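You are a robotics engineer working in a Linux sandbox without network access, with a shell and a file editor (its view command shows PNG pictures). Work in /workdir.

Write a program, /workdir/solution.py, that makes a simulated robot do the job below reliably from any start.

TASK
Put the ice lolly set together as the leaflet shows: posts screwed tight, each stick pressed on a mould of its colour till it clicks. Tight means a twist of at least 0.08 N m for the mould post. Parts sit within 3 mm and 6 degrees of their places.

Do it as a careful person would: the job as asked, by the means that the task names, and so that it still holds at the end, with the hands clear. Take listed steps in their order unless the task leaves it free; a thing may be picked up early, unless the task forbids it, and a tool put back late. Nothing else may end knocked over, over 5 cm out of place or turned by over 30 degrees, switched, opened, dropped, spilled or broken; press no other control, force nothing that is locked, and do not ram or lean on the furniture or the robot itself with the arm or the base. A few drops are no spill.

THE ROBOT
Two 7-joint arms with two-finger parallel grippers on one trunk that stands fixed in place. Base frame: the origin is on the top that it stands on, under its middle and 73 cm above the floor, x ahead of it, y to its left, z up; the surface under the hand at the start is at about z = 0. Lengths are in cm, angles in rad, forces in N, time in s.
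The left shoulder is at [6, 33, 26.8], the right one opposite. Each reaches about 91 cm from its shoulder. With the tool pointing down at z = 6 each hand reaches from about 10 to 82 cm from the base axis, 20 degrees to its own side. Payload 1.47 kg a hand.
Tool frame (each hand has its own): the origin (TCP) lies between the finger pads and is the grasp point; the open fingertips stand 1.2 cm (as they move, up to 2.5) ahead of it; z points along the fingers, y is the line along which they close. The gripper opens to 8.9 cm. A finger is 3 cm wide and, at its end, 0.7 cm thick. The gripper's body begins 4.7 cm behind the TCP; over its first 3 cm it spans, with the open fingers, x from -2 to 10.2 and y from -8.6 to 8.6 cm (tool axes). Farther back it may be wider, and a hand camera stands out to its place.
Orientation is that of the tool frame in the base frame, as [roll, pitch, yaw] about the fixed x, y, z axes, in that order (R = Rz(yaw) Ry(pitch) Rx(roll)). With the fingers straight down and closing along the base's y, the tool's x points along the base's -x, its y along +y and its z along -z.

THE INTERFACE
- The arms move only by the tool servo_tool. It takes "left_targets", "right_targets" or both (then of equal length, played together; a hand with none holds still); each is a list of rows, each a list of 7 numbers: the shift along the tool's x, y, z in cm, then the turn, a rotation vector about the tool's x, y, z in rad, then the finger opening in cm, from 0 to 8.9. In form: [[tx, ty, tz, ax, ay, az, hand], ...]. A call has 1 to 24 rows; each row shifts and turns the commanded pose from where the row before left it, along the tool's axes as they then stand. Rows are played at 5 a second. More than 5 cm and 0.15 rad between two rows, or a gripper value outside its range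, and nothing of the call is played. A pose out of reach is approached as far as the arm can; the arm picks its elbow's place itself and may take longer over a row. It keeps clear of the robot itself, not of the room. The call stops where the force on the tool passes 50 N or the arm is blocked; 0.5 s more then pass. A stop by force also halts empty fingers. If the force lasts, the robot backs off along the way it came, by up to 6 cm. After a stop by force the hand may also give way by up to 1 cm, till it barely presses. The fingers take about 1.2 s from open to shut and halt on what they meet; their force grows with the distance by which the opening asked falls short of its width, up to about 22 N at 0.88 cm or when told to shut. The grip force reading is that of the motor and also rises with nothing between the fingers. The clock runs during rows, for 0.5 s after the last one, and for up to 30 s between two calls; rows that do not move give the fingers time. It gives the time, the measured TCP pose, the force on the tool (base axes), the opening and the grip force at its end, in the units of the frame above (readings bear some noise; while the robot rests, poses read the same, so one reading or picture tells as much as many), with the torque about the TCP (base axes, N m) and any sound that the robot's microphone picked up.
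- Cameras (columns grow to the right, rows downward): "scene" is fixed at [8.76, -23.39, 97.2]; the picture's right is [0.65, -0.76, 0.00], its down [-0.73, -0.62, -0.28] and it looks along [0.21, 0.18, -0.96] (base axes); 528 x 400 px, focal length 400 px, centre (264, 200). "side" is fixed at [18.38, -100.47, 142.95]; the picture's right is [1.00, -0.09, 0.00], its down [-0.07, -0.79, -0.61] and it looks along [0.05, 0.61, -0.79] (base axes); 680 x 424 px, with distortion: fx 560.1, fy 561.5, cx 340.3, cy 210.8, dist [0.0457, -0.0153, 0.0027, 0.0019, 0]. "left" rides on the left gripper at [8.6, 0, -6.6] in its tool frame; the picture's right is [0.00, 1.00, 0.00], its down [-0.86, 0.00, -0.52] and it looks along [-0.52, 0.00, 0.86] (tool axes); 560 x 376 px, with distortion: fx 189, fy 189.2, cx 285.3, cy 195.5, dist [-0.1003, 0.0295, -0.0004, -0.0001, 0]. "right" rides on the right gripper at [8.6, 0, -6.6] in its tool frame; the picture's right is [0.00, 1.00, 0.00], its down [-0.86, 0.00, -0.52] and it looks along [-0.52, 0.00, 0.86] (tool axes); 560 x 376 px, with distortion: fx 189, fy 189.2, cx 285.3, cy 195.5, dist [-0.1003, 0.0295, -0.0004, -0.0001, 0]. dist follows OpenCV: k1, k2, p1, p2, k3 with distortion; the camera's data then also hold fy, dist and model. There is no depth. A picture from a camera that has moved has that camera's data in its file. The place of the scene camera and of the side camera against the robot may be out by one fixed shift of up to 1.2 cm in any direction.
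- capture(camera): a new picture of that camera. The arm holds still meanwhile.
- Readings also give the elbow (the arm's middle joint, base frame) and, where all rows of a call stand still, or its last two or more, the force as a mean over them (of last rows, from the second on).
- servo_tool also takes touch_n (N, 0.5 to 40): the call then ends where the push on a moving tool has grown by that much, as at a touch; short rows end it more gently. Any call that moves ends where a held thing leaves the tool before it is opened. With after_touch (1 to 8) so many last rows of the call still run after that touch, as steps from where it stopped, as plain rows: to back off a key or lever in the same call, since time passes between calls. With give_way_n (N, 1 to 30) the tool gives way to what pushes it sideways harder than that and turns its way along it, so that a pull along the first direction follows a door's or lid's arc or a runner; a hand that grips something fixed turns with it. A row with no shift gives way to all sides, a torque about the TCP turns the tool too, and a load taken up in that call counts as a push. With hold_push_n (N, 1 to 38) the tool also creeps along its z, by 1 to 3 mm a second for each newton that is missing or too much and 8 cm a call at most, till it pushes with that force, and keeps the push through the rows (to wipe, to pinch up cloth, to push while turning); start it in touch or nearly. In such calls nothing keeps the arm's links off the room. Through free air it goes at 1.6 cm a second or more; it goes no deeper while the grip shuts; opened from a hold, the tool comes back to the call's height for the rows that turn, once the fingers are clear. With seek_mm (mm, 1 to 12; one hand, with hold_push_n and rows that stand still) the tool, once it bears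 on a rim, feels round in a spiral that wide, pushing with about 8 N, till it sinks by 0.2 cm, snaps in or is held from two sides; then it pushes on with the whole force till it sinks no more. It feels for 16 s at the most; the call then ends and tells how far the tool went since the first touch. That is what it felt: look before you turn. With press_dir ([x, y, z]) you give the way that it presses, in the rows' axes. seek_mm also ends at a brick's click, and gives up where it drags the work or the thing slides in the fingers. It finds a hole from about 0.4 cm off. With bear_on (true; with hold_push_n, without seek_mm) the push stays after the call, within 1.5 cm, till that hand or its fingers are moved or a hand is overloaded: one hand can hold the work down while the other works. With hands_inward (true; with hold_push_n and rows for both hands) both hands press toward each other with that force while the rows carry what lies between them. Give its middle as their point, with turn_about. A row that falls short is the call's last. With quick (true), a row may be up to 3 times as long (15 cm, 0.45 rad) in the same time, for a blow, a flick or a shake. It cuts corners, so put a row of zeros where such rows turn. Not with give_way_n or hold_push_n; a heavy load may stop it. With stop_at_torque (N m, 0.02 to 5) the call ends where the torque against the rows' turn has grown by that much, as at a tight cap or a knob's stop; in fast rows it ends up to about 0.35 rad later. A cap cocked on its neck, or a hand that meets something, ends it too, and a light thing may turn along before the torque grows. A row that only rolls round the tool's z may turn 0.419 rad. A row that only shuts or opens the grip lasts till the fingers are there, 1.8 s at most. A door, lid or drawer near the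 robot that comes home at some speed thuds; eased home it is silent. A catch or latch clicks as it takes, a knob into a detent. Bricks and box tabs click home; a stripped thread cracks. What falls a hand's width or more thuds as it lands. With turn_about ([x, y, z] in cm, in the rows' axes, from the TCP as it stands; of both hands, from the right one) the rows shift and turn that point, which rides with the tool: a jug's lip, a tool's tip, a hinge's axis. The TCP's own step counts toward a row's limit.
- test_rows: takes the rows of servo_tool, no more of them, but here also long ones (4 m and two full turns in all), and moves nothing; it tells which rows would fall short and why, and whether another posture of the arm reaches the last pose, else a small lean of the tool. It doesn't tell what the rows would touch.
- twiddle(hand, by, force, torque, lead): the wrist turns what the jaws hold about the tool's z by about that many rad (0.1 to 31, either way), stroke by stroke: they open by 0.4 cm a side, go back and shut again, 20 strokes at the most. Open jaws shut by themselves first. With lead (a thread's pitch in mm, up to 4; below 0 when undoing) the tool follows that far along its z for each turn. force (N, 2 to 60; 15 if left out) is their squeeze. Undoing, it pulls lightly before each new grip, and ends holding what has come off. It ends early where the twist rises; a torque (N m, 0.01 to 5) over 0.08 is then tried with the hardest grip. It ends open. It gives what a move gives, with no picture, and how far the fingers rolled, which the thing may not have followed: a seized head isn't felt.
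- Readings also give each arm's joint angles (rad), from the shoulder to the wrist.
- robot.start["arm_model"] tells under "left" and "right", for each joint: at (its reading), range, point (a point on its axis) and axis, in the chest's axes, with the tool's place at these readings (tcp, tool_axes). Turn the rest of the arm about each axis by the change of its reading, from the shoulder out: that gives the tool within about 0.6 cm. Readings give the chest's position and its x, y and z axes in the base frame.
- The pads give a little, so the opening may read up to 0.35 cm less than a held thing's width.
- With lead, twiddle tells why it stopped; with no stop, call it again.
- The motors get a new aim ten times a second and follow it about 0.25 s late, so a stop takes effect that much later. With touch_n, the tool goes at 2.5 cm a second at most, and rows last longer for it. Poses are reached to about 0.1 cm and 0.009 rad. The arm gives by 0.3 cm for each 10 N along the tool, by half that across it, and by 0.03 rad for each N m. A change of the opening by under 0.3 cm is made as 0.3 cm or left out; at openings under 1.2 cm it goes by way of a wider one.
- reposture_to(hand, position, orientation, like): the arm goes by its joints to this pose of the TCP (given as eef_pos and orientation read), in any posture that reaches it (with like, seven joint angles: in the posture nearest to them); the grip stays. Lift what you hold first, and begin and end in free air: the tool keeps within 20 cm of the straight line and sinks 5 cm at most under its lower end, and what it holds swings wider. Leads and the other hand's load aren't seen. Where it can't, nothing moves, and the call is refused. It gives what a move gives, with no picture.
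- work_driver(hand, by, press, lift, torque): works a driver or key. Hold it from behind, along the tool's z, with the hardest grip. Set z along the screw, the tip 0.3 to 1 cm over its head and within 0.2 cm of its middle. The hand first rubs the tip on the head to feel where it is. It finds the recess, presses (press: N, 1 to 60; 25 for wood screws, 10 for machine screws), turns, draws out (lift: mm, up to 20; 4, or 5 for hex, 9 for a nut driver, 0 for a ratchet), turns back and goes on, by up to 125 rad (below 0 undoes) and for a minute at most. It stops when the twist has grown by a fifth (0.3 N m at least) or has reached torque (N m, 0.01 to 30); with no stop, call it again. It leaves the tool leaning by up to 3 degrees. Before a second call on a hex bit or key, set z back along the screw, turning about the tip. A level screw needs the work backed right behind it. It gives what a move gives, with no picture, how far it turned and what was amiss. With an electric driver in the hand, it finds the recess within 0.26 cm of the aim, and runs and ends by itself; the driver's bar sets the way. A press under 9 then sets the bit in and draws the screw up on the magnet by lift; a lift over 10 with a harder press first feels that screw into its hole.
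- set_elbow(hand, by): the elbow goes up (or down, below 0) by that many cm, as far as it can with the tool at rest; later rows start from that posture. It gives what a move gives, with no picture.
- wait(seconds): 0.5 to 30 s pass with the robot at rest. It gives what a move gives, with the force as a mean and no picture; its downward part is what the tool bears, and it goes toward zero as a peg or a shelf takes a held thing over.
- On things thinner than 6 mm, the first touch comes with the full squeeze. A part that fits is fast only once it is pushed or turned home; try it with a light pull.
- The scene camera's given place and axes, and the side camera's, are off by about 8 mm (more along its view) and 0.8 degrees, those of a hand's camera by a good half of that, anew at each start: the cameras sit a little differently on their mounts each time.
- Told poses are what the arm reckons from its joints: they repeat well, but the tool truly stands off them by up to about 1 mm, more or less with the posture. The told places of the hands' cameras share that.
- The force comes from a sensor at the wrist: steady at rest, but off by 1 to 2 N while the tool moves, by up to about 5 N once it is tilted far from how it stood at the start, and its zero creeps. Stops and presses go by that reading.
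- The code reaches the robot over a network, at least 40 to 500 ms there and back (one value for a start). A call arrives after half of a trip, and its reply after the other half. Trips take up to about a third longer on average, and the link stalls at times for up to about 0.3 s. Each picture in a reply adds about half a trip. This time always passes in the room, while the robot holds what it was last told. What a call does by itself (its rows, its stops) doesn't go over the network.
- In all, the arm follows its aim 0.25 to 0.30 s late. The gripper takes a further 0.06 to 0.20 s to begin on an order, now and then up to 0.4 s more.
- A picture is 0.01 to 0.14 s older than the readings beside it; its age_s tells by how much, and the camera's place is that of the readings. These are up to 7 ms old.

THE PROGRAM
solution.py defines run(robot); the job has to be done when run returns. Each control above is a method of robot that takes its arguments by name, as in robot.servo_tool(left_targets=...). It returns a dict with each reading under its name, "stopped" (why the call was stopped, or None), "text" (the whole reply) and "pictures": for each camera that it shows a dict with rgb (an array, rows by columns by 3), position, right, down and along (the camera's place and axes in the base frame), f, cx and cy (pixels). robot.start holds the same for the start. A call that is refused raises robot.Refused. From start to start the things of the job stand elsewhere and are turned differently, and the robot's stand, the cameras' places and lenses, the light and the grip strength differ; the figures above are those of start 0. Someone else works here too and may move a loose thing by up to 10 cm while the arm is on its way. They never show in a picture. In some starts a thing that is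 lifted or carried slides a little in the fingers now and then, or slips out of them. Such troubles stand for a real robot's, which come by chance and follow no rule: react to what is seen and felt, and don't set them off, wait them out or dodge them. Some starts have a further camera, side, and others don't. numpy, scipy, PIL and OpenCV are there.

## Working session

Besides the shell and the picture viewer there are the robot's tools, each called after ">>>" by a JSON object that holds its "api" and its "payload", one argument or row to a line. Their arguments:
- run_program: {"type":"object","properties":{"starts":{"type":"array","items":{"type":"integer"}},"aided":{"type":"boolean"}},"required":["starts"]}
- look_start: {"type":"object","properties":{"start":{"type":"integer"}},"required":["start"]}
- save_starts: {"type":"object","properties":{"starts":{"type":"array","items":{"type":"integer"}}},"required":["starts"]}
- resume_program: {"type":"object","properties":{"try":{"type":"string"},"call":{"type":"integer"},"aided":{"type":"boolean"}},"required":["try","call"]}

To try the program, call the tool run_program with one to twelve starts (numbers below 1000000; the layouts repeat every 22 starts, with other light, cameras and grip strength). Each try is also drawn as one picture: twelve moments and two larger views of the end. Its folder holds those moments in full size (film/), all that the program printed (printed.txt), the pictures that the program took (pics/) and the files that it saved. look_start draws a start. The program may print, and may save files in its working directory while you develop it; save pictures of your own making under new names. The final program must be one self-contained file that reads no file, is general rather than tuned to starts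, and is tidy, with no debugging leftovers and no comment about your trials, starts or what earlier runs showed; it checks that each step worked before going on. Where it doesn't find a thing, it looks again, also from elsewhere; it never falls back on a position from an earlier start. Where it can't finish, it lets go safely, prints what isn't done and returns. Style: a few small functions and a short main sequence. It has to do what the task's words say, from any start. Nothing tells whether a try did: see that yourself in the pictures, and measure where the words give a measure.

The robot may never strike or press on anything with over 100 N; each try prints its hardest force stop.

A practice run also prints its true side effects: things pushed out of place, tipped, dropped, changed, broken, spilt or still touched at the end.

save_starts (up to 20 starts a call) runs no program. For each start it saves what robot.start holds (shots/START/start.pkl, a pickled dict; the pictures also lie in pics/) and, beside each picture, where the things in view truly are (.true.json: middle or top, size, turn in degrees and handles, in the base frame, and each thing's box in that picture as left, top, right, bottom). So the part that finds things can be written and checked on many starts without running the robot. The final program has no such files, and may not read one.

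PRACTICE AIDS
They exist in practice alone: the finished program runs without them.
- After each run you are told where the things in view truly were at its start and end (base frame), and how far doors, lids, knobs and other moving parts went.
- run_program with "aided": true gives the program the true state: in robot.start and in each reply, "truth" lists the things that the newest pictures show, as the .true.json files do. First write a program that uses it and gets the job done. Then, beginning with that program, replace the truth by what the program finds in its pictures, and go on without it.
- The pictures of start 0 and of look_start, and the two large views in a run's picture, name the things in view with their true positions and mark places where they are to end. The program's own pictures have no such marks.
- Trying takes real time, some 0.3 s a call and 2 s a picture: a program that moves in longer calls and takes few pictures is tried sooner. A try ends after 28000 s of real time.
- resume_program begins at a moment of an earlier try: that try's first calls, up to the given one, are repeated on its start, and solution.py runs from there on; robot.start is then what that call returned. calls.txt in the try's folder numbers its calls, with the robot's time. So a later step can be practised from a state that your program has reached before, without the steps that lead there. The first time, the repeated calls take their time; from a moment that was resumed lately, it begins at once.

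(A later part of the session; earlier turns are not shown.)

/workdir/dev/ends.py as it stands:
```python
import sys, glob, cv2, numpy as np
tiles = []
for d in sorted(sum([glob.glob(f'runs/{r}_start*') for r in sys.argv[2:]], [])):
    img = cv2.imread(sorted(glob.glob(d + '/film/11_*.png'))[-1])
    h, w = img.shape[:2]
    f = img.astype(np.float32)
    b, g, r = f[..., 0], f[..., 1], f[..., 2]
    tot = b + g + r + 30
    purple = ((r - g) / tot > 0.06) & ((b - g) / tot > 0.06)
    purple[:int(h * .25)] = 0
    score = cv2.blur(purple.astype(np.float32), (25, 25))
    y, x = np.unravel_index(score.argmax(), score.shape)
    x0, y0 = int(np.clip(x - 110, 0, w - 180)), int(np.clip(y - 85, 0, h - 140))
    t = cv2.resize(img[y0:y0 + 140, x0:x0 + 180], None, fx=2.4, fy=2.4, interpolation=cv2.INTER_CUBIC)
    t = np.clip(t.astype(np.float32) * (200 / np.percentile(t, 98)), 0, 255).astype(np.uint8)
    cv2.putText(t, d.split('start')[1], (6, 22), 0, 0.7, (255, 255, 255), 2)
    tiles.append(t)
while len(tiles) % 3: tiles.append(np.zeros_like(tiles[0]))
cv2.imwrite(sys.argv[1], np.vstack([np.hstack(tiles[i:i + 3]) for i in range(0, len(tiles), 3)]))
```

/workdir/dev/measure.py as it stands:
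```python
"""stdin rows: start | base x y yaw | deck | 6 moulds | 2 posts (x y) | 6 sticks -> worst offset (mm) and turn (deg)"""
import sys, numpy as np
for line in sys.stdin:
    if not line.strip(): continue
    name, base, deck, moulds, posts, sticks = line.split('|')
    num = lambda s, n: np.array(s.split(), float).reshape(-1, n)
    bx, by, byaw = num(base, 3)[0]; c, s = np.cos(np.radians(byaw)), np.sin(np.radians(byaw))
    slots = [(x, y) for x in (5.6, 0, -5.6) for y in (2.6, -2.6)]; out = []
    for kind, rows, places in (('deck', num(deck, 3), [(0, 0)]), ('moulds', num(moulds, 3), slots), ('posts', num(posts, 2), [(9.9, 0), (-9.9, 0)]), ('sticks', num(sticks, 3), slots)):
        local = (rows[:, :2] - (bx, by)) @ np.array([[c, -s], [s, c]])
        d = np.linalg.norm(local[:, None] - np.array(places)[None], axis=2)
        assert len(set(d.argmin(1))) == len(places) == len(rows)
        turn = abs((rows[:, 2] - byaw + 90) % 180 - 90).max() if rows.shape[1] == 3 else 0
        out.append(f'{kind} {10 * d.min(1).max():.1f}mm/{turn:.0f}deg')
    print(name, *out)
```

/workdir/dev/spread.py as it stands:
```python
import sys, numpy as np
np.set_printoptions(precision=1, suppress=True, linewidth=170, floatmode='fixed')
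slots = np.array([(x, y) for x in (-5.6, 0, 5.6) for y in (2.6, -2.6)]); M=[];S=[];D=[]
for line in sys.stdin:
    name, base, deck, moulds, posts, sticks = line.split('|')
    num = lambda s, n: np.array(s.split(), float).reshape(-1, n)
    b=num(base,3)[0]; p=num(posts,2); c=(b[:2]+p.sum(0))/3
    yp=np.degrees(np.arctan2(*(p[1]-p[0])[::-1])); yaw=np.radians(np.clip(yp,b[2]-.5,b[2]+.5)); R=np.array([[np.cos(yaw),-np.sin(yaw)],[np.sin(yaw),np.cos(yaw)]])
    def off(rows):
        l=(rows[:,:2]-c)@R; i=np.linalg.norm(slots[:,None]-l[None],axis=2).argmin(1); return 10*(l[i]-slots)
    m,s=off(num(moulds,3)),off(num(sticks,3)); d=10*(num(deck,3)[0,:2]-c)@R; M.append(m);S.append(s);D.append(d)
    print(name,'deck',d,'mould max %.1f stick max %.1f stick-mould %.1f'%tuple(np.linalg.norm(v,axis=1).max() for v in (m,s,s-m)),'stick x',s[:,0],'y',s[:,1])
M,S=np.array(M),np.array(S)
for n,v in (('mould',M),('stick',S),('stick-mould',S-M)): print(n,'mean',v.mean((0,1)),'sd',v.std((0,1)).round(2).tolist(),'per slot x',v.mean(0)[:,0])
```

>>> {"api": "run_program", "payload": {
  "starts": [240,241,242,243,244,245],
  "aided": false
}}

```text
start 240: the program ran to its end; ended at 808 s after 509 calls; force stops 0; side effects: none; picture: runs/081_start240/film.png
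truly, at the start (base frame, cm): mould base middle [23.9, 2.8, 1.0], turned -120.0 degrees; mould deck middle [43.4, -1.5, 2.2], turned -94.0 degrees; lolly mould middle [16.4, 23.5, 4.8], turned -92.0 degrees; lolly mould middle [22.7, 32.3, 4.8], turned -92.0 degrees; lolly mould middle [16.7, 32.5, 4.8], turned -92.0 degrees; lolly mould middle [28.4, 23.1, 4.8], turned -92.0 degrees; lolly mould middle [28.7, 32.1, 4.8], turned -92.0 degrees; lolly mould middle [22.4, 23.3, 4.8], turned -92.0 degrees; mould post middle [40.8, 13.8, 3.7], turned 53.0 degrees; mould post middle [48.3, -18.6, 3.7], turned 76.0 degrees; lolly stick middle [29.3, -23.3, 5.9], turned -58.0 degrees; lolly stick middle [29.0, -34.1, 5.9], turned -58.0 degrees; lolly stick middle [34.1, -31.0, 5.9], turned -58.0 degrees; lolly stick middle [19.1, -29.7, 5.9], turned -58.0 degrees; lolly stick middle [23.9, -37.3, 5.9], turned -58.0 degrees; lolly stick middle [24.2, -26.5, 5.9], turned -58.0 degrees
truly, at the end (base frame, cm): mould base middle [25.2, 2.5, 1.0], turned -112.0 degrees; mould deck middle [25.3, 2.5, 7.2], turned -112.0 degrees; lolly mould middle [24.9, 8.6, 5.6], turned -112.0 degrees; lolly mould middle [29.8, 6.8, 5.6], turned -112.0 degrees; lolly mould middle [27.7, 1.5, 5.6], turned -111.0 degrees; lolly mould middle [22.9, 3.6, 5.6], turned -113.0 degrees; lolly mould middle [20.8, -1.8, 5.6], turned -111.0 degrees; lolly mould middle [25.6, -3.7, 5.6], turned -112.0 degrees; mould post middle [28.8, 11.7, 4.5], turned 34.0 degrees; mould post middle [21.6, -6.7, 4.5], turned 144.0 degrees; lolly stick middle [29.8, 7.0, 9.3], turned -112.0 degrees; lolly stick middle [24.9, 8.7, 9.3], turned 68.0 degrees; lolly stick middle [22.9, 3.5, 9.3], turned 68.0 degrees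; lolly stick middle [27.7, 1.6, 9.4], turned -111.0 degrees; lolly stick middle [20.8, -1.7, 9.3], turned 68.0 degrees; lolly stick middle [25.6, -3.6, 9.4], turned -111.0 degrees

start 241: the program ran to its end; ended at 834 s after 477 calls; force stops 0; side effects: none; picture: runs/081_start241/film.png
truly, at the start (base frame, cm): mould base middle [24.6, -11.4, 1.0], turned -99.0 degrees; mould deck middle [42.4, -9.9, 2.2], turned -93.0 degrees; lolly mould middle [15.4, 15.0, 4.8], turned -127.0 degrees; lolly mould middle [25.6, 18.6, 4.8], turned -127.0 degrees; lolly mould middle [20.8, 22.2, 4.8], turned -127.0 degrees; lolly mould middle [24.9, 7.8, 4.8], turned -127.0 degrees; lolly mould middle [30.4, 15.0, 4.8], turned -127.0 degrees; lolly mould middle [20.2, 11.4, 4.8], turned -127.0 degrees; mould post middle [43.3, 10.7, 3.7], turned 117.0 degrees; mould post middle [47.5, -29.0, 3.7], turned 120.0 degrees; lolly stick middle [33.9, -30.8, 5.9], turned -76.0 degrees; lolly stick middle [30.3, -40.9, 5.9], turned -76.0 degrees; lolly stick middle [36.1, -39.5, 5.9], turned -76.0 degrees; lolly stick middle [22.3, -33.7, 5.9], turned -76.0 degrees; lolly stick middle [24.5, -42.4, 5.9], turned -76.0 degrees; lolly stick middle [28.1, -32.2, 5.9], turned -76.0 degrees
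truly, at the end (base frame, cm): mould base middle [26.3, -12.0, 1.0], turned -96.0 degrees; mould deck middle [26.4, -12.0, 7.2], turned -95.0 degrees; lolly mould middle [29.5, -6.6, 5.6], turned -95.0 degrees; lolly mould middle [24.4, -6.2, 5.6], turned -95.0 degrees; lolly mould middle [29.0, -12.2, 5.6], turned -99.0 degrees; lolly mould middle [23.7, -11.8, 5.6], turned -95.0 degrees; lolly mould middle [23.3, -17.5, 5.6], turned -95.0 degrees; lolly mould middle [28.5, -17.9, 5.6], turned -96.0 degrees; mould post middle [27.3, -2.1, 4.5], turned 112.0 degrees; mould post middle [25.4, -21.8, 4.5], turned 151.0 degrees; lolly stick middle [24.4, -6.1, 9.3], turned -95.0 degrees; lolly stick middle [29.5, -6.6, 9.3], turned -96.0 degrees; lolly stick middle [23.7, -11.8, 9.3], turned -95.0 degrees; lolly stick middle [29.0, -12.2, 9.3], turned -99.0 degrees; lolly stick middle [28.5, -17.8, 9.3], turned -97.0 degrees; lolly stick middle [23.3, -17.4, 9.3], turned -96.0 degrees

start 242: the program ran to its end; ended at 758 s after 474 calls; force stops 0; side effects: none; picture: runs/081_start242/film.png
truly, at the start (base frame, cm): mould base middle [27.8, -0.9, 1.0], turned -95.0 degrees; mould deck middle [42.8, -1.5, 2.2], turned -88.0 degrees; lolly mould middle [23.6, 18.7, 4.8], turned -85.0 degrees; lolly mould middle [28.8, 28.2, 4.8], turned -85.0 degrees; lolly mould middle [22.8, 27.7, 4.8], turned -85.0 degrees; lolly mould middle [35.5, 19.7, 4.8], turned -85.0 degrees; lolly mould middle [34.8, 28.7, 4.8], turned -85.0 degrees; lolly mould middle [29.6, 19.2, 4.8], turned -85.0 degrees; mould post middle [41.3, 19.8, 3.7], turned 81.0 degrees; mould post middle [36.2, -17.5, 3.7], turned 120.0 degrees; lolly stick middle [30.4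, -24.1, 5.9], turned -86.0 degrees; lolly stick middle [25.1, -33.6, 5.9], turned -86.0 degrees; lolly stick middle [31.0, -33.1, 5.9], turned -86.0 degrees; lolly stick middle [18.4, -25.0, 5.9], turned -86.0 degrees; lolly stick middle [19.1, -34.0, 5.9], turned -86.0 degrees; lolly stick middle [24.4, -24.6, 5.9], turned -86.0 degrees
truly, at the end (base frame, cm): mould base middle [29.2, -0.9, 1.0], turned -87.0 degrees; mould deck middle [29.3, -0.9, 7.2], turned -86.0 degrees; lolly mould middle [31.5, 4.7, 5.6], turned -86.0 degrees; lolly mould middle [26.2, 4.4, 5.6], turned -87.0 degrees; lolly mould middle [31.8, -0.9, 5.6], turned -86.0 degrees; lolly mould middle [26.7, -1.2, 5.6], turned -86.0 degrees; lolly mould middle [27.1, -6.6, 5.6], turned -86.0 degrees; lolly mould middle [32.1, -6.4, 5.6], turned -86.0 degrees; mould post middle [28.7, 9.0, 4.5], turned 53.0 degrees; mould post middle [29.8, -10.8, 4.5], turned 125.0 degrees; lolly stick middle [26.3, 4.5, 9.3], turned -86.0 degrees; lolly stick middle [31.4, 4.8, 9.3], turned -86.0 degrees; lolly stick middle [26.7, -1.1, 9.3], turned -86.0 degrees; lolly stick middle [31.8, -0.9, 9.3], turned -87.0 degrees; lolly stick middle [32.1, -6.3, 9.3], turned -86.0 degrees; lolly stick middle [27.1, -6.7, 9.3], turned -86.0 degrees

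start 243: the program ran to its end; ended at 741 s after 461 calls; force stops 0; side effects: none; picture: runs/081_start243/film.png
truly, at the start (base frame, cm): mould base middle [29.6, -0.7, 1.0], turned -88.0 degrees; mould deck middle [43.0, -1.0, 2.2], turned -90.0 degrees; lolly mould middle [15.8, 18.5, 4.8], turned -93.0 degrees; lolly mould middle [22.3, 27.2, 4.8], turned -93.0 degrees; lolly mould middle [16.3, 27.5, 4.8], turned -93.0 degrees; lolly mould middle [27.8, 17.8, 4.8], turned -93.0 degrees; lolly mould middle [28.3, 26.8, 4.8], turned -93.0 degrees; lolly mould middle [21.8, 18.2, 4.8], turned -93.0 degrees; mould post middle [34.7, 25.7, 3.7], turned 90.0 degrees; mould post middle [43.7, -19.3, 3.7], turned 122.0 degrees; lolly stick middle [30.3, -18.5, 5.9], turned -71.0 degrees; lolly stick middle [27.6, -29.0, 5.9], turned -71.0 degrees; lolly stick middle [33.2, -27.0, 5.9], turned -71.0 degrees; lolly stick middle [18.9, -22.5, 5.9], turned -71.0 degrees; lolly stick middle [21.9, -31.0, 5.9], turned -71.0 degrees; lolly stick middle [24.6, -20.5, 5.9], turned -71.0 degrees
truly, at the end (base frame, cm): mould base middle [30.7, -0.7, 1.0], turned -80.0 degrees; mould deck middle [30.7, -0.7, 7.2], turned -80.0 degrees; lolly mould middle [27.1, 4.3, 5.6], turned -82.0 degrees; lolly mould middle [32.2, 5.3, 5.6], turned -78.0 degrees; lolly mould middle [33.3, -0.2, 5.6], turned -78.0 degrees; lolly mould middle [28.1, -1.3, 5.6], turned -80.0 degrees; lolly mould middle [29.1, -6.6, 5.6], turned -80.0 degrees; lolly mould middle [34.2, -5.9, 5.6], turned -82.0 degrees; mould post middle [29.1, 9.1, 4.5], turned 61.0 degrees; mould post middle [32.3, -10.4, 4.5], turned 170.0 degrees; lolly stick middle [27.1, 4.4,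 9.3], turned -80.0 degrees; lolly stick middle [32.2, 5.3, 9.3], turned -78.0 degrees; lolly stick middle [28.0, -1.1, 9.3], turned -80.0 degrees; lolly stick middle [33.3, -0.3, 9.3], turned -80.0 degrees; lolly stick middle [34.2, -5.9, 9.3], turned -81.0 degrees; lolly stick middle [29.1, -6.6, 9.3], turned -80.0 degrees

start 244: the program ran to its end; ended at 785 s after 484 calls; force stops 0; side effects: none; picture: runs/081_start244/film.png
truly, at the start (base frame, cm): mould base middle [22.7, -0.8, 1.0], turned -87.0 degrees; mould deck middle [39.0, -1.4, 2.2], turned -102.0 degrees; lolly mould middle [24.0, 23.2, 4.8], turned -97.0 degrees; lolly mould middle [31.0, 31.4, 4.8], turned -97.0 degrees; lolly mould middle [25.0, 32.2, 4.8], turned -97.0 degrees; lolly mould middle [35.9, 21.8, 4.8], turned -97.0 degrees; lolly mould middle [37.0, 30.7, 4.8], turned -97.0 degrees; lolly mould middle [29.9, 22.5, 4.8], turned -97.0 degrees; mould post middle [42.2, 15.1, 3.7], turned 124.0 degrees; mould post middle [47.3, -19.0, 3.7], turned 70.0 degrees; lolly stick middle [34.5, -22.0, 5.9], turned -103.0 degrees; lolly stick middle [26.6, -29.3, 5.9], turned -103.0 degrees; lolly stick middle [32.4, -30.7, 5.9], turned -103.0 degrees; lolly stick middle [22.9, -19.2, 5.9], turned -103.0 degrees; lolly stick middle [20.8, -27.9, 5.9], turned -103.0 degrees; lolly stick middle [28.7, -20.6, 5.9], turned -103.0 degrees
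truly, at the end (base frame, cm): mould base middle [24.9, -0.8, 1.0], turned -89.0 degrees; mould deck middle [24.8, -0.9, 7.2], turned -89.0 degrees; lolly mould middle [27.3, 4.7, 5.6], turned -89.0 degrees; lolly mould middle [22.1, 4.8, 5.6], turned -89.0 degrees; lolly mould middle [27.5, -0.9, 5.6], turned -88.0 degrees; lolly mould middle [22.3, -1.0, 5.6], turned -89.0 degrees; lolly mould middle [22.3, -6.5, 5.6], turned -90.0 degrees; lolly mould middle [27.5, -6.5, 5.6], turned -89.0 degrees; mould post middle [24.7, 9.1, 4.5], turned 114.0 degrees; mould post middle [25.1, -10.7, 4.5], turned 101.0 degrees; lolly stick middle [27.3, 4.8, 9.3], turned -89.0 degrees; lolly stick middle [22.1, 4.7, 9.3], turned -88.0 degrees; lolly stick middle [22.3, -1.0, 9.3], turned -89.0 degrees; lolly stick middle [27.5, -0.8, 9.3], turned -89.0 degrees; lolly stick middle [27.5, -6.4, 9.3], turned -89.0 degrees; lolly stick middle [22.3, -6.6, 9.3], turned -89.0 degrees

start 245: the program ran to its end; ended at 748 s after 443 calls; force stops 0; side effects: none; picture: runs/081_start245/film.png
truly, at the start (base frame, cm): mould base middle [24.0, -10.3, 1.0], turned -87.0 degrees; mould deck middle [42.4, -12.9, 2.2], turned -92.0 degrees; lolly mould middle [19.6, 8.9, 4.8], turned -59.0 degrees; lolly mould middle [20.0, 19.7, 4.8], turned -59.0 degrees; lolly mould middle [14.9, 16.6, 4.8], turned -59.0 degrees; lolly mould middle [29.8, 15.2, 4.8], turned -59.0 degrees; lolly mould middle [25.1, 22.8, 4.8], turned -59.0 degrees; lolly mould middle [24.7, 12.0, 4.8], turned -59.0 degrees; mould post middle [38.6, 4.9, 3.7], turned 64.0 degrees; mould post middle [42.5, -34.3, 3.7], turned 69.0 degrees; lolly stick middle [32.6, -31.7, 5.9],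 turned -70.0 degrees; lolly stick middle [30.1, -42.2, 5.9], turned -70.0 degrees; lolly stick middle [35.7, -40.1, 5.9], turned -70.0 degrees; lolly stick middle [21.3, -35.9, 5.9], turned -70.0 degrees; lolly stick middle [24.5, -44.3, 5.9], turned -70.0 degrees; lolly stick middle [27.0, -33.8, 5.9], turned -70.0 degrees
truly, at the end (base frame, cm): mould base middle [25.3, -10.2, 1.0], turned -82.0 degrees; mould deck middle [25.3, -10.3, 7.2], turned -82.0 degrees; lolly mould middle [27.0, -4.3, 5.6], turned -82.0 degrees; lolly mould middle [21.9, -5.1, 5.6], turned -82.0 degrees; lolly mould middle [27.9, -10.0, 5.6], turned -82.0 degrees; lolly mould middle [22.7, -10.7, 5.6], turned -82.0 degrees; lolly mould middle [28.6, -15.4, 5.6], turned -82.0 degrees; lolly mould middle [23.5, -16.3, 5.6], turned -83.0 degrees; mould post middle [23.8, -0.4, 4.5], turned 43.0 degrees; mould post middle [26.7, -20.0, 4.5], turned 119.0 degrees; lolly stick middle [21.9, -5.0, 9.3], turned -82.0 degrees; lolly stick middle [27.1, -4.4, 9.3], turned -82.0 degrees; lolly stick middle [22.7, -10.6, 9.3], turned -81.0 degrees; lolly stick middle [27.9, -9.9, 9.3], turned -80.0 degrees; lolly stick middle [23.5, -16.3, 9.3], turned -82.0 degrees; lolly stick middle [28.6, -15.4, 9.3], turned -82.0 degrees
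```

```bash
cd /workdir && cat runs/081*/printed.txt | wc -c && python dev/ends.py dev/ends_081.png 081 && cat > dev/ends2.txt <<'EOF'
240|25.2 2.5 -112|25.3 2.5 -112|24.9 8.6 -112 29.8 6.8 -112 27.7 1.5 -111 22.9 3.6 -113 20.8 -1.8 -111 25.6 -3.7 -112|28.8 11.7 21.6 -6.7|29.8 7.0 -112 24.9 8.7 68 22.9 3.5 68 27.7 1.6 -111 20.8 -1.7 68 25.6 -3.6 -111
241|26.3 -12.0 -96|26.4 -12.0 -95|29.5 -6.6 -95 24.4 -6.2 -95 29.0 -12.2 -99 23.7 -11.8 -95 23.3 -17.5 -95 28.5 -17.9 -96|27.3 -2.1 25.4 -21.8|24.4 -6.1 -95 29.5 -6.6 -96 23.7 -11.8 -95 29.0 -12.2 -99 28.5 -17.8 -97 23.3 -17.4 -96
242|29.2 -0.9 -87|29.3 -0.9 -86|31.5 4.7 -86 26.2 4.4 -87 31.8 -0.9 -86 26.7 -1.2 -86 27.1 -6.6 -86 32.1 -6.4 -86|28.7 9.0 29.8 -10.8|26.3 4.5 -86 31.4 4.8 -86 26.7 -1.1 -86 31.8 -0.9 -87 32.1 -6.3 -86 27.1 -6.7 -86
243|30.7 -0.7 -80|30.7 -0.7 -80|27.1 4.3 -82 32.2 5.3 -78 33.3 -0.2 -78 28.1 -1.3 -80 29.1 -6.6 -80 34.2 -5.9 -82|29.1 9.1 32.3 -10.4|27.1 4.4 -80 32.2 5.3 -78 28.0 -1.1 -80 33.3 -0.3 -80 34.2 -5.9 -81 29.1 -6.6 -80
244|24.9 -0.8 -89|24.8 -0.9 -89|27.3 4.7 -89 22.1 4.8 -89 27.5 -0.9 -88 22.3 -1.0 -89 22.3 -6.5 -90 27.5 -6.5 -89|24.7 9.1 25.1 -10.7|27.3 4.8 -89 22.1 4.7 -88 22.3 -1.0 -89 27.5 -0.8 -89 27.5 -6.4 -89 22.3 -6.6 -89
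245|25.3 -10.2 -82|25.3 -10.3 -82|27.0 -4.3 -82 21.9 -5.1 -82 27.9 -10.0 -82 22.7 -10.7 -82 28.6 -15.4 -82 23.5 -16.3 -83|23.8 -0.4 26.7 -20.0|21.9 -5.0 -82 27.1 -4.4 -82 22.7 -10.6 -81 27.9 -9.9 -80 23.5 -16.3 -82 28.6 -15.4 -82
EOF
python dev/measure.py < dev/ends2.txt; python dev/spread.py < dev/ends2.txt | cut -c1-70; for d in runs/081_*; do echo $d $(grep -c capture $d/calls.txt) $(grep -c wait $d/calls.txt); done
```

```text
0
240 deck 1.0mm/0deg moulds 1.7mm/1deg posts 1.1mm/0deg sticks 3.0mm/1deg
241 deck 1.0mm/1deg moulds 2.7mm/3deg posts 1.4mm/0deg sticks 2.0mm/3deg
242 deck 1.0mm/1deg moulds 2.1mm/1deg posts 0.8mm/0deg sticks 2.2mm/1deg
243 deck 0.0mm/0deg moulds 1.5mm/2deg posts 1.3mm/0deg sticks 1.5mm/2deg
244 deck 1.4mm/0deg moulds 1.8mm/1deg posts 0.3mm/0deg sticks 1.8mm/1deg
245 deck 1.0mm/0deg moulds 1.9mm/1deg posts 1.2mm/0deg sticks 1.9mm/2deg
240 deck [-0.4  0.9] mould max 1.9 stick max 2.7 stick-mould 2.0 stick
241 deck [0.3 0.7] mould max 2.3 stick max 1.4 stick-mould 1.0 stick x
242 deck [0.0 0.7] mould max 1.9 stick max 1.7 stick-mould 1.4 stick x
243 deck [ 0.3 -0.1] mould max 2.1 stick max 1.4 stick-mould 2.2 stick
244 deck [ 1.0 -1.0] mould max 1.9 stick max 1.9 stick-mould 1.0 stick
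245 deck [1.0 0.2] mould max 1.9 stick max 1.8 stick-mould 1.4 stick x
mould mean [0.6 0.0] sd [0.9, 0.8] per slot x [0.2 0.6 0.7 0.9 0.8 0.7
stick mean [ 0.2 -0.0] sd [0.88, 0.77] per slot x [-0.2 -0.1  0.4  0.3
stick-mould mean [-0.4 -0.0] sd [0.83, 0.35] per slot x [-0.5 -0.6 -0.
runs/081_start240 78 6
runs/081_start241 71 6
runs/081_start242 68 6
runs/081_start243 68 6
runs/081_start244 71 6
runs/081_start245 63 6
```

View /workdir/dev/ends_081.png

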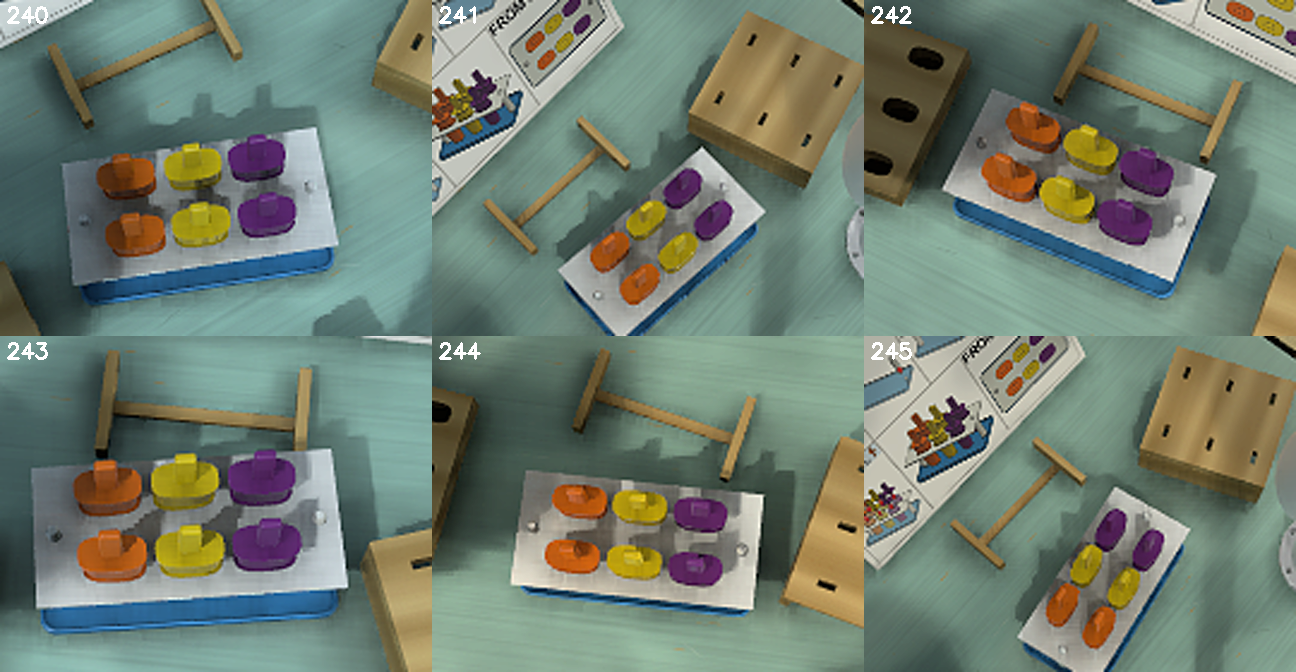

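>>> {"api": "run_program", "payload": {
  "starts": [246,247,248,249,250,252,253,254],
  "aided": false
}}

```text
start 246: the program ran to its end; ended at 872 s after 479 calls; force stops 0; side effects: none; picture: runs/082_start246/film.png
truly, at the start (base frame, cm): mould base middle [25.9, -5.5, 1.0], turned -104.0 degrees; mould deck middle [43.0, -1.0, 2.2], turned -90.0 degrees; lolly mould middle [25.1, 16.6, 4.8], turned -84.0 degrees; lolly mould middle [30.0, 26.2, 4.8], turned -84.0 degrees; lolly mould middle [24.1, 25.6, 4.8], turned -84.0 degrees; lolly mould middle [37.0, 17.9, 4.8], turned -84.0 degrees; lolly mould middle [36.0, 26.9, 4.8], turned -84.0 degrees; lolly mould middle [31.0, 17.3, 4.8], turned -84.0 degrees; mould post middle [43.7, 21.1, 3.7], turned 54.0 degrees; mould post middle [40.8, -22.8, 3.7], turned 115.0 degrees; lolly stick middle [32.9, -25.7, 5.9], turned -90.0 degrees; lolly stick middle [27.0, -34.7, 5.9], turned -90.0 degrees; lolly stick middle [33.0, -34.7, 5.9], turned -90.0 degrees; lolly stick middle [20.9, -25.8, 5.9], turned -90.0 degrees; lolly stick middle [21.0, -34.8, 5.9], turned -90.0 degrees; lolly stick middle [26.9, -25.7, 5.9], turned -90.0 degrees
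truly, at the end (base frame, cm): mould base middle [26.9, -5.7, 1.0], turned -97.0 degrees; mould deck middle [27.0, -5.8, 7.2], turned -97.0 degrees; lolly mould middle [25.1, 0.1, 5.6], turned -97.0 degrees; lolly mould middle [30.2, -0.6, 5.6], turned -97.0 degrees; lolly mould middle [29.6, -6.2, 5.6], turned -97.0 degrees; lolly mould middle [24.4, -5.5, 5.6], turned -95.0 degrees; lolly mould middle [23.7, -10.9, 5.6], turned -98.0 degrees; lolly mould middle [28.8, -11.7, 5.6], turned -95.0 degrees; mould post middle [28.2, 4.1, 4.5], turned 39.0 degrees; mould post middle [25.7, -15.5, 4.5], turned 169.0 degrees; lolly stick middle [25.1, 0.2, 9.3], turned -97.0 degrees; lolly stick middle [30.2, -0.5, 9.3], turned -97.0 degrees; lolly stick middle [29.6, -6.1, 9.3], turned -97.0 degrees; lolly stick middle [24.4, -5.4, 9.3], turned 84.0 degrees; lolly stick middle [28.8, -11.6, 9.3], turned -97.0 degrees; lolly stick middle [23.7, -11.0, 9.3], turned -97.0 degrees

start 247: the program ran to its end; ended at 766 s after 452 calls; force stops 0; side effects: none; picture: runs/082_start247/film.png
truly, at the start (base frame, cm): mould base middle [26.5, -20.7, 1.0], turned -94.0 degrees; mould deck middle [41.3, -19.6, 2.2], turned -91.0 degrees; lolly mould middle [19.0, -2.9, 4.8], turned -60.0 degrees; lolly mould middle [19.7, 7.9, 4.8], turned -60.0 degrees; lolly mould middle [14.5, 4.8, 4.8], turned -60.0 degrees; lolly mould middle [29.4, 3.2, 4.8], turned -60.0 degrees; lolly mould middle [24.8, 10.9, 4.8], turned -60.0 degrees; lolly mould middle [24.2, 0.1, 4.8], turned -60.0 degrees; mould post middle [45.4, -4.1, 3.7], turned 61.0 degrees; mould post middle [38.8, -45.8, 3.7], turned 58.0 degrees; lolly stick middle [28.6, -41.6, 5.9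], turned -86.0 degrees; lolly stick middle [23.2, -51.0, 5.9], turned -86.0 degrees; lolly stick middle [29.2, -50.6, 5.9], turned -86.0 degrees; lolly stick middle [16.6, -42.5, 5.9], turned -86.0 degrees; lolly stick middle [17.3, -51.4, 5.9], turned -86.0 degrees; lolly stick middle [22.6, -42.0, 5.9], turned -86.0 degrees
truly, at the end (base frame, cm): mould base middle [28.0, -20.6, 1.0], turned -90.0 degrees; mould deck middle [28.1, -20.7, 7.2], turned -90.0 degrees; lolly mould middle [25.4, -15.1, 5.6], turned -90.0 degrees; lolly mould middle [30.6, -15.1, 5.6], turned -90.0 degrees; lolly mould middle [25.4, -20.8, 5.6], turned -90.0 degrees; lolly mould middle [30.6, -20.8, 5.6], turned -90.0 degrees; lolly mould middle [25.5, -26.4, 5.6], turned -90.0 degrees; lolly mould middle [30.6, -26.4, 5.6], turned -90.0 degrees; mould post middle [28.0, -10.7, 4.5], turned 104.0 degrees; mould post middle [28.1, -30.5, 4.5], turned 63.0 degrees; lolly stick middle [30.6, -15.2, 9.3], turned -90.0 degrees; lolly stick middle [25.4, -15.0, 9.3], turned -89.0 degrees; lolly stick middle [25.4, -20.8, 9.3], turned -90.0 degrees; lolly stick middle [30.6, -20.8, 9.3], turned -89.0 degrees; lolly stick middle [25.5, -26.3, 9.3], turned -90.0 degrees; lolly stick middle [30.6, -26.4, 9.3], turned -90.0 degrees

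start 248: the program ran to its end; ended at 655 s after 451 calls; force stops 0; side effects: none; picture: runs/082_start248/film.png
truly, at the start (base frame, cm): mould base middle [29.4, -23.4, 1.0], turned -90.0 degrees; mould deck middle [44.4, -22.8, 2.2], turned -94.0 degrees; lolly mould middle [24.0, -0.3, 4.8], turned -79.0 degrees; lolly mould middle [28.2, 9.7, 4.8], turned -79.0 degrees; lolly mould middle [22.3, 8.5, 4.8], turned -79.0 degrees; lolly mould middle [35.8, 2.0, 4.8], turned -79.0 degrees; lolly mould middle [34.1, 10.8, 4.8], turned -79.0 degrees; lolly mould middle [29.9, 0.8, 4.8], turned -79.0 degrees; mould post middle [48.9, -3.5, 3.7], turned 81.0 degrees; mould post middle [46.3, -39.3, 3.7], turned 93.0 degrees; lolly stick middle [25.8, -41.0, 5.9], turned -63.0 degrees; lolly stick middle [24.5, -51.7, 5.9], turned -63.0 degrees; lolly stick middle [29.9, -49.0, 5.9], turned -63.0 degrees; lolly stick middle [15.1, -46.4, 5.9], turned -63.0 degrees; lolly stick middle [19.2, -54.4, 5.9], turned -63.0 degrees; lolly stick middle [20.5, -43.7, 5.9], turned -63.0 degrees
truly, at the end (base frame, cm): mould base middle [31.0, -22.5, 1.0], turned -84.0 degrees; mould deck middle [31.0, -22.5, 7.2], turned -85.0 degrees; lolly mould middle [33.1, -16.8, 5.6], turned -85.0 degrees; lolly mould middle [27.8, -17.3, 5.6], turned -84.0 degrees; lolly mould middle [28.3, -22.8, 5.6], turned -85.0 degrees; lolly mould middle [33.6, -22.3, 5.6], turned -84.0 degrees; lolly mould middle [28.9, -28.5, 5.6], turned -85.0 degrees; lolly mould middle [34.0, -28.0, 5.6], turned -87.0 degrees; mould post middle [30.0, -12.7, 4.5], turned 96.0 degrees; mould post middle [31.9, -32.4, 4.5], turned 77.0 degrees; lolly stick middle [33.1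, -16.7, 9.3], turned -85.0 degrees; lolly stick middle [27.8, -17.2, 9.3], turned -85.0 degrees; lolly stick middle [28.3, -22.8, 9.3], turned -85.0 degrees; lolly stick middle [33.6, -22.2, 9.3], turned -85.0 degrees; lolly stick middle [28.9, -28.4, 9.3], turned -85.0 degrees; lolly stick middle [34.0, -27.9, 9.3], turned -87.0 degrees

start 249: the program ran to its end; ended at 913 s after 494 calls; force stops 0; side effects: none; picture: runs/082_start249/film.png
truly, at the start (base frame, cm): mould base middle [22.7, -20.9, 1.0], turned -85.0 degrees; mould deck middle [41.6, -23.4, 2.2], turned -90.0 degrees; lolly mould middle [11.3, -3.1, 4.8], turned -84.0 degrees; lolly mould middle [16.3, 6.5, 4.8], turned -84.0 degrees; lolly mould middle [10.4, 5.8, 4.8], turned -84.0 degrees; lolly mould middle [23.3, -1.8, 4.8], turned -84.0 degrees; lolly mould middle [22.3, 7.1, 4.8], turned -84.0 degrees; lolly mould middle [17.3, -2.5, 4.8], turned -84.0 degrees; mould post middle [39.1, -8.5, 3.7], turned 111.0 degrees; mould post middle [38.8, -42.4, 3.7], turned 95.0 degrees; lolly stick middle [30.1, -39.8, 5.9], turned -90.0 degrees; lolly stick middle [24.1, -48.8, 5.9], turned -90.0 degrees; lolly stick middle [30.1, -48.8, 5.9], turned -90.0 degrees; lolly stick middle [18.1, -39.7, 5.9], turned -90.0 degrees; lolly stick middle [18.1, -48.7, 5.9], turned -90.0 degrees; lolly stick middle [24.1, -39.8, 5.9], turned -90.0 degrees
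truly, at the end (base frame, cm): mould base middle [25.0, -20.5, 1.0], turned -73.0 degrees; mould deck middle [24.9, -20.5, 7.2], turned -73.0 degrees; lolly mould middle [25.7, -14.4, 5.6], turned -73.0 degrees; lolly mould middle [20.8, -15.9, 5.6], turned -73.0 degrees; lolly mould middle [22.3, -21.2, 5.6], turned -73.0 degrees; lolly mould middle [27.4, -19.7, 5.6], turned -73.0 degrees; lolly mould middle [24.0, -26.6, 5.6], turned -73.0 degrees; lolly mould middle [29.1, -25.1, 5.6], turned -73.0 degrees; mould post middle [22.1, -11.0, 4.5], turned 154.0 degrees; mould post middle [27.9, -29.9, 4.5], turned 111.0 degrees; lolly stick middle [20.8, -15.8, 9.3], turned -73.0 degrees; lolly stick middle [25.7, -14.4, 9.3], turned -73.0 degrees; lolly stick middle [22.4, -21.3, 9.3], turned -73.0 degrees; lolly stick middle [27.4, -19.7, 9.3], turned -73.0 degrees; lolly stick middle [24.0, -26.6, 9.3], turned -73.0 degrees; lolly stick middle [29.1, -25.1, 9.3], turned -73.0 degrees

start 250: the program ran to its end; ended at 686 s after 441 calls; force stops 0; side effects: none; picture: runs/082_start250/film.png
truly, at the start (base frame, cm): mould base middle [24.3, -32.7, 1.0], turned -102.0 degrees; mould deck middle [43.3, -31.0, 2.2], turned -91.0 degrees; lolly mould middle [18.6, -9.6, 4.8], turned -102.0 degrees; lolly mould middle [26.4, -2.1, 4.8], turned -102.0 degrees; lolly mould middle [20.5, -0.8, 4.8], turned -102.0 degrees; lolly mould middle [30.3, -12.2, 4.8], turned -102.0 degrees; lolly mould middle [32.2, -3.4, 4.8], turned -102.0 degrees; lolly mould middle [24.4, -10.9, 4.8], turned -102.0 degrees; mould post middle [40.9, -6.8, 3.7], turned 66.0 degrees; mould post middle [47.4, -46.9, 3.7], turned 87.0 degrees; lolly stick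 middle [26.1, -52.2, 5.9], turned -96.0 degrees; lolly stick middle [19.2, -60.6, 5.9], turned -96.0 degrees; lolly stick middle [25.2, -61.1, 5.9], turned -96.0 degrees; lolly stick middle [14.2, -51.0, 5.9], turned -96.0 degrees; lolly stick middle [13.3, -60.0, 5.9], turned -96.0 degrees; lolly stick middle [20.1, -51.6, 5.9], turned -96.0 degrees
truly, at the end (base frame, cm): mould base middle [25.8, -32.9, 1.0], turned -95.0 degrees; mould deck middle [25.8, -33.0, 7.2], turned -95.0 degrees; lolly mould middle [23.6, -27.1, 5.6], turned -96.0 degrees; lolly mould middle [28.8, -27.7, 5.6], turned -96.0 degrees; lolly mould middle [23.2, -32.7, 5.6], turned -95.0 degrees; lolly mould middle [28.4, -33.1, 5.6], turned -95.0 degrees; lolly mould middle [22.8, -38.3, 5.6], turned -95.0 degrees; lolly mould middle [28.0, -38.7, 5.6], turned -98.0 degrees; mould post middle [26.6, -23.1, 4.5], turned 73.0 degrees; mould post middle [25.0, -42.8, 4.5], turned 72.0 degrees; lolly stick middle [28.8, -27.6, 9.3], turned -94.0 degrees; lolly stick middle [23.6, -27.0, 9.3], turned -94.0 degrees; lolly stick middle [23.2, -32.8, 9.3], turned -95.0 degrees; lolly stick middle [28.4, -33.2, 9.3], turned -96.0 degrees; lolly stick middle [28.0, -38.7, 9.3], turned -94.0 degrees; lolly stick middle [22.8, -38.4, 9.3], turned -95.0 degrees

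start 252: the program ran to its end; ended at 717 s after 439 calls; force stops 0; side effects: none; picture: runs/082_start252/film.png
truly, at the start (base frame, cm): mould base middle [22.5, -35.3, 1.0], turned -94.0 degrees; mould deck middle [37.3, -36.0, 2.2], turned -87.0 degrees; lolly mould middle [15.7, -16.1, 4.8], turned -88.0 degrees; lolly mould middle [21.3, -6.9, 4.8], turned -88.0 degrees; lolly mould middle [15.3, -7.1, 4.8], turned -88.0 degrees; lolly mould middle [27.7, -15.6, 4.8], turned -88.0 degrees; lolly mould middle [27.3, -6.6, 4.8], turned -88.0 degrees; lolly mould middle [21.7, -15.9, 4.8], turned -88.0 degrees; mould post middle [39.5, -15.7, 3.7], turned 108.0 degrees; mould post middle [35.6, -56.0, 3.7], turned 92.0 degrees; lolly stick middle [17.0, -55.3, 5.9], turned -98.0 degrees; lolly stick middle [9.9, -63.4, 5.9], turned -98.0 degrees; lolly stick middle [15.8, -64.2, 5.9], turned -98.0 degrees; lolly stick middle [5.1, -53.7, 5.9], turned -98.0 degrees; lolly stick middle [4.0, -62.6, 5.9], turned -98.0 degrees; lolly stick middle [11.1, -54.5, 5.9], turned -98.0 degrees
truly, at the end (base frame, cm): mould base middle [25.3, -34.8, 1.0], turned -86.0 degrees; mould deck middle [25.2, -34.8, 7.2], turned -86.0 degrees; lolly mould middle [27.5, -29.1, 5.6], turned -86.0 degrees; lolly mould middle [22.2, -29.4, 5.6], turned -86.0 degrees; lolly mould middle [27.8, -34.7, 5.6], turned -86.0 degrees; lolly mould middle [22.6, -35.0, 5.6], turned -86.0 degrees; lolly mould middle [23.0, -40.5, 5.6], turned -86.0 degrees; lolly mould middle [28.2, -40.3, 5.6], turned -86.0 degrees; mould post middle [24.6, -24.9, 4.5], turned 124.0 degrees; mould post middle [25.9, -44.7, 4.5], turned 92.0 degrees; lolly stick middle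 [27.5, -29.0, 9.3], turned -86.0 degrees; lolly stick middle [22.2, -29.5, 9.3], turned -86.0 degrees; lolly stick middle [27.8, -34.6, 9.3], turned -87.0 degrees; lolly stick middle [22.6, -34.9, 9.3], turned -86.0 degrees; lolly stick middle [28.2, -40.3, 9.3], turned -86.0 degrees; lolly stick middle [23.0, -40.6, 9.3], turned -87.0 degrees

start 253: the program ran to its end; ended at 691 s after 457 calls; force stops 0; side effects: none; picture: runs/082_start253/film.png
truly, at the start (base frame, cm): mould base middle [22.1, -0.4, 1.0], turned -89.0 degrees; mould deck middle [41.3, -2.5, 2.2], turned -79.0 degrees; lolly mould middle [23.4, 19.2, 4.8], turned -99.0 degrees; lolly mould middle [30.7, 27.2, 4.8], turned -99.0 degrees; lolly mould middle [24.8, 28.1, 4.8], turned -99.0 degrees; lolly mould middle [35.2, 17.4, 4.8], turned -99.0 degrees; lolly mould middle [36.6, 26.3, 4.8], turned -99.0 degrees; lolly mould middle [29.3, 18.3, 4.8], turned -99.0 degrees; mould post middle [47.4, 13.4, 3.7], turned 79.0 degrees; mould post middle [42.1, -20.0, 3.7], turned 121.0 degrees; lolly stick middle [32.6, -21.8, 5.9], turned -79.0 degrees; lolly stick middle [28.5, -31.7, 5.9], turned -79.0 degrees; lolly stick middle [34.4, -30.6, 5.9], turned -79.0 degrees; lolly stick middle [20.9, -24.0, 5.9], turned -79.0 degrees; lolly stick middle [22.6, -32.9, 5.9], turned -79.0 degrees; lolly stick middle [26.8, -22.9, 5.9], turned -79.0 degrees
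truly, at the end (base frame, cm): mould base middle [24.8, -0.4, 1.0], turned -89.0 degrees; mould deck middle [24.8, -0.5, 7.2], turned -89.0 degrees; lolly mould middle [27.2, 5.0, 5.6], turned -87.0 degrees; lolly mould middle [22.0, 4.9, 5.6], turned -88.0 degrees; lolly mould middle [27.5, -0.6, 5.6], turned -89.0 degrees; lolly mould middle [22.2, -0.7, 5.6], turned -88.0 degrees; lolly mould middle [22.4, -6.3, 5.6], turned -91.0 degrees; lolly mould middle [27.5, -6.0, 5.6], turned -89.0 degrees; mould post middle [24.6, 9.4, 4.5], turned 70.0 degrees; mould post middle [25.0, -10.3, 4.5], turned 163.0 degrees; lolly stick middle [27.2, 5.1, 9.4], turned -88.0 degrees; lolly stick middle [22.0, 5.0, 9.3], turned -88.0 degrees; lolly stick middle [27.5, -0.4, 9.3], turned -88.0 degrees; lolly stick middle [22.2, -0.6, 9.3], turned 91.0 degrees; lolly stick middle [27.5, -6.1, 9.3], turned -88.0 degrees; lolly stick middle [22.4, -6.2, 9.3], turned -89.0 degrees

start 254: the program ran to its end; ended at 812 s after 469 calls; force stops 0; side effects: none; picture: runs/082_start254/film.png
truly, at the start (base frame, cm): mould base middle [23.2, -33.7, 1.0], turned -60.0 degrees; mould deck middle [41.5, -29.2, 2.2], turned -92.0 degrees; lolly mould middle [15.6, -6.2, 4.8], turned -99.0 degrees; lolly mould middle [23.0, 1.7, 4.8], turned -99.0 degrees; lolly mould middle [17.0, 2.6, 4.8], turned -99.0 degrees; lolly mould middle [27.4, -8.2, 4.8], turned -99.0 degrees; lolly mould middle [28.9, 0.7, 4.8], turned -99.0 degrees; lolly mould middle [21.5, -7.2, 4.8], turned -99.0 degrees; mould post middle [43.9, -14.0, 3.7], turned 89.0 degrees; mould post middle [41.6, -46.2, 3.7], turned 59.0 degrees; lolly stick middle [23.1, -53.7, 5.9], turned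 -84.0 degrees; lolly stick middle [18.1, -63.2, 5.9], turned -84.0 degrees; lolly stick middle [24.0, -62.6, 5.9], turned -84.0 degrees; lolly stick middle [11.2, -54.9, 5.9], turned -84.0 degrees; lolly stick middle [12.1, -63.8, 5.9], turned -84.0 degrees; lolly stick middle [17.1, -54.3, 5.9], turned -84.0 degrees
truly, at the end (base frame, cm): mould base middle [26.9, -32.3, 1.0], turned -68.0 degrees; mould deck middle [26.9, -32.4, 7.2], turned -69.0 degrees; lolly mould middle [27.3, -26.2, 5.6], turned -68.0 degrees; lolly mould middle [22.4, -28.2, 5.6], turned -68.0 degrees; lolly mould middle [24.4, -33.4, 5.6], turned 111.0 degrees; lolly mould middle [29.3, -31.4, 5.6], turned -69.0 degrees; lolly mould middle [31.3, -36.7, 5.6], turned 112.0 degrees; lolly mould middle [26.5, -38.5, 5.6], turned 111.0 degrees; mould post middle [23.3, -23.1, 4.5], turned 102.0 degrees; mould post middle [30.5, -41.5, 4.5], turned 77.0 degrees; lolly stick middle [22.4, -28.1, 9.3], turned -67.0 degrees; lolly stick middle [27.3, -26.3, 9.3], turned -69.0 degrees; lolly stick middle [29.2, -31.4, 9.3], turned -68.0 degrees; lolly stick middle [24.4, -33.4, 9.3], turned -68.0 degrees; lolly stick middle [31.3, -36.7, 9.3], turned -67.0 degrees; lolly stick middle [26.5, -38.5, 9.3], turned -69.0 degrees
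```

```bash
cd /workdir && md5sum solution.py old/solution_081.py && cat runs/082*/printed.txt | wc -c && python dev/ends.py dev/ends_082.png 082 && cat > dev/ends3.txt <<'EOF'
246|26.9 -5.7 -97|27.0 -5.8 -97|25.1 0.1 -97 30.2 -0.6 -97 29.6 -6.2 -97 24.4 -5.5 -95 23.7 -10.9 -98 28.8 -11.7 -95|28.2 4.1 25.7 -15.5|25.1 0.2 -97 30.2 -0.5 -97 29.6 -6.1 -97 24.4 -5.4 84 28.8 -11.6 -97 23.7 -11.0 -97
247|28.0 -20.6 -90|28.1 -20.7 -90|25.4 -15.1 -90 30.6 -15.1 -90 25.4 -20.8 -90 30.6 -20.8 -90 25.5 -26.4 -90 30.6 -26.4 -90|28.0 -10.7 28.1 -30.5|30.6 -15.2 -90 25.4 -15.0 -89 25.4 -20.8 -90 30.6 -20.8 -89 25.5 -26.3 -90 30.6 -26.4 -90
248|31.0 -22.5 -84|31.0 -22.5 -85|33.1 -16.8 -85 27.8 -17.3 -84 28.3 -22.8 -85 33.6 -22.3 -84 28.9 -28.5 -85 34.0 -28.0 -87|30.0 -12.7 31.9 -32.4|33.1 -16.7 -85 27.8 -17.2 -85 28.3 -22.8 -85 33.6 -22.2 -85 28.9 -28.4 -85 34.0 -27.9 -87
249|25.0 -20.5 -73|24.9 -20.5 -73|25.7 -14.4 -73 20.8 -15.9 -73 22.3 -21.2 -73 27.4 -19.7 -73 24.0 -26.6 -73 29.1 -25.1 -73|22.1 -11.0 27.9 -29.9|20.8 -15.8 -73 25.7 -14.4 -73 22.4 -21.3 -73 27.4 -19.7 -73 24.0 -26.6 -73 29.1 -25.1 -73
250|25.8 -32.9 -95|25.8 -33.0 -95|23.6 -27.1 -96 28.8 -27.7 -96 23.2 -32.7 -95 28.4 -33.1 -95 22.8 -38.3 -95 28.0 -38.7 -98|26.6 -23.1 25.0 -42.8|28.8 -27.6 -94 23.6 -27.0 -94 23.2 -32.8 -95 28.4 -33.2 -96 28.0 -38.7 -94 22.8 -38.4 -95
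252|25.3 -34.8 -86|25.2 -34.8 -86|27.5 -29.1 -86 22.2 -29.4 -86 27.8 -34.7 -86 22.6 -35.0 -86 23.0 -40.5 -86 28.2 -40.3 -86|24.6 -24.9 25.9 -44.7|27.5 -29.0 -86 22.2 -29.5 -86 27.8 -34.6 -87 22.6 -34.9 -86 28.2 -40.3 -86 23.0 -40.6 -87
253|24.8 -0.4 -89|24.8 -0.5 -89|27.2 5.0 -87 22.0 4.9 -88 27.5 -0.6 -89 22.2 -0.7 -88 22.4 -6.3 -91 27.5 -6.0 -89|24.6 9.4 25.0 -10.3|27.2 5.1 -88 22.0 5.0 -88 27.5 -0.4 -88 22.2 -0.6 91 27.5 -6.1 -88 22.4 -6.2 -89
254|26.9 -32.3 -68|26.9 -32.4 -69|27.3 -26.2 -68 22.4 -28.2 -68 24.4 -33.4 111 29.3 -31.4 -69 31.3 -36.7 112 26.5 -38.5 111|23.3 -23.1 30.5 -41.5|22.4 -28.1 -67 27.3 -26.3 -69 29.2 -31.4 -68 24.4 -33.4 -68 31.3 -36.7 -67 26.5 -38.5 -69
EOF
python dev/measure.py < dev/ends3.txt; python dev/spread.py < dev/ends3.txt | cut -c1-64; for d in runs/082_*; do echo $d captures $(grep -c capture $d/calls.txt) waits $(grep -c wait $d/calls.txt); done
```

```text
44b43c5742f18c1ac771b38150d26d8b  solution.py
44b43c5742f18c1ac771b38150d26d8b  old/solution_081.py
0
246 deck 1.4mm/0deg moulds 2.2mm/2deg posts 1.0mm/0deg sticks 1.5mm/1deg
247 deck 1.4mm/0deg moulds 2.2mm/0deg posts 1.0mm/0deg sticks 2.0mm/1deg
248 deck 0.0mm/1deg moulds 2.7mm/3deg posts 1.5mm/0deg sticks 2.0mm/3deg
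249 deck 1.0mm/0deg moulds 2.2mm/0deg posts 0.7mm/0deg sticks 1.5mm/0deg
250 deck 1.0mm/0deg moulds 1.7mm/3deg posts 0.9mm/0deg sticks 1.7mm/1deg
252 deck 1.0mm/0deg moulds 1.3mm/0deg posts 0.9mm/0deg sticks 1.6mm/1deg
253 deck 1.0mm/0deg moulds 2.8mm/2deg posts 1.0mm/0deg sticks 1.9mm/1deg
254 deck 1.0mm/1deg moulds 2.1mm/1deg posts 1.1mm/0deg sticks 2.1mm/1deg
246 deck [0.9 0.8] mould max 1.9 stick max 1.1 stick-mould 1.0 s
247 deck [1.0 0.7] mould max 2.2 stick max 2.2 stick-mould 1.0 s
248 deck [-0.3  0.4] mould max 1.7 stick max 1.0 stick-mould 1.0
249 deck [ 0.0 -1.1] mould max 2.2 stick max 1.6 stick-mould 1.4
250 deck [0.7 0.1] mould max 1.4 stick max 1.5 stick-mould 1.0 s
252 deck [-0.0 -0.7] mould max 1.1 stick max 1.6 stick-mould 1.0
253 deck [ 0.7 -0.0] mould max 2.4 stick max 1.5 stick-mould 2.0
254 deck [ 0.9 -0.4] mould max 1.7 stick max 1.7 stick-mould 1.0
mould mean [ 0.8 -0.3] sd [0.87, 0.68] per slot x [1.0 0.7 0.8 0
stick mean [ 0.5 -0.3] sd [0.78, 0.66] per slot x [ 0.7 -0.0  0.
stick-mould mean [-0.3  0.0] sd [0.82, 0.2] per slot x [-0.4 -0.
runs/082_start246 captures 80 waits 8
runs/082_start247 captures 63 waits 6
runs/082_start248 captures 63 waits 6
runs/082_start249 captures 76 waits 8
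runs/082_start250 captures 64 waits 6
runs/082_start252 captures 63 waits 6
runs/082_start253 captures 64 waits 6
runs/082_start254 captures 66 waits 6
```

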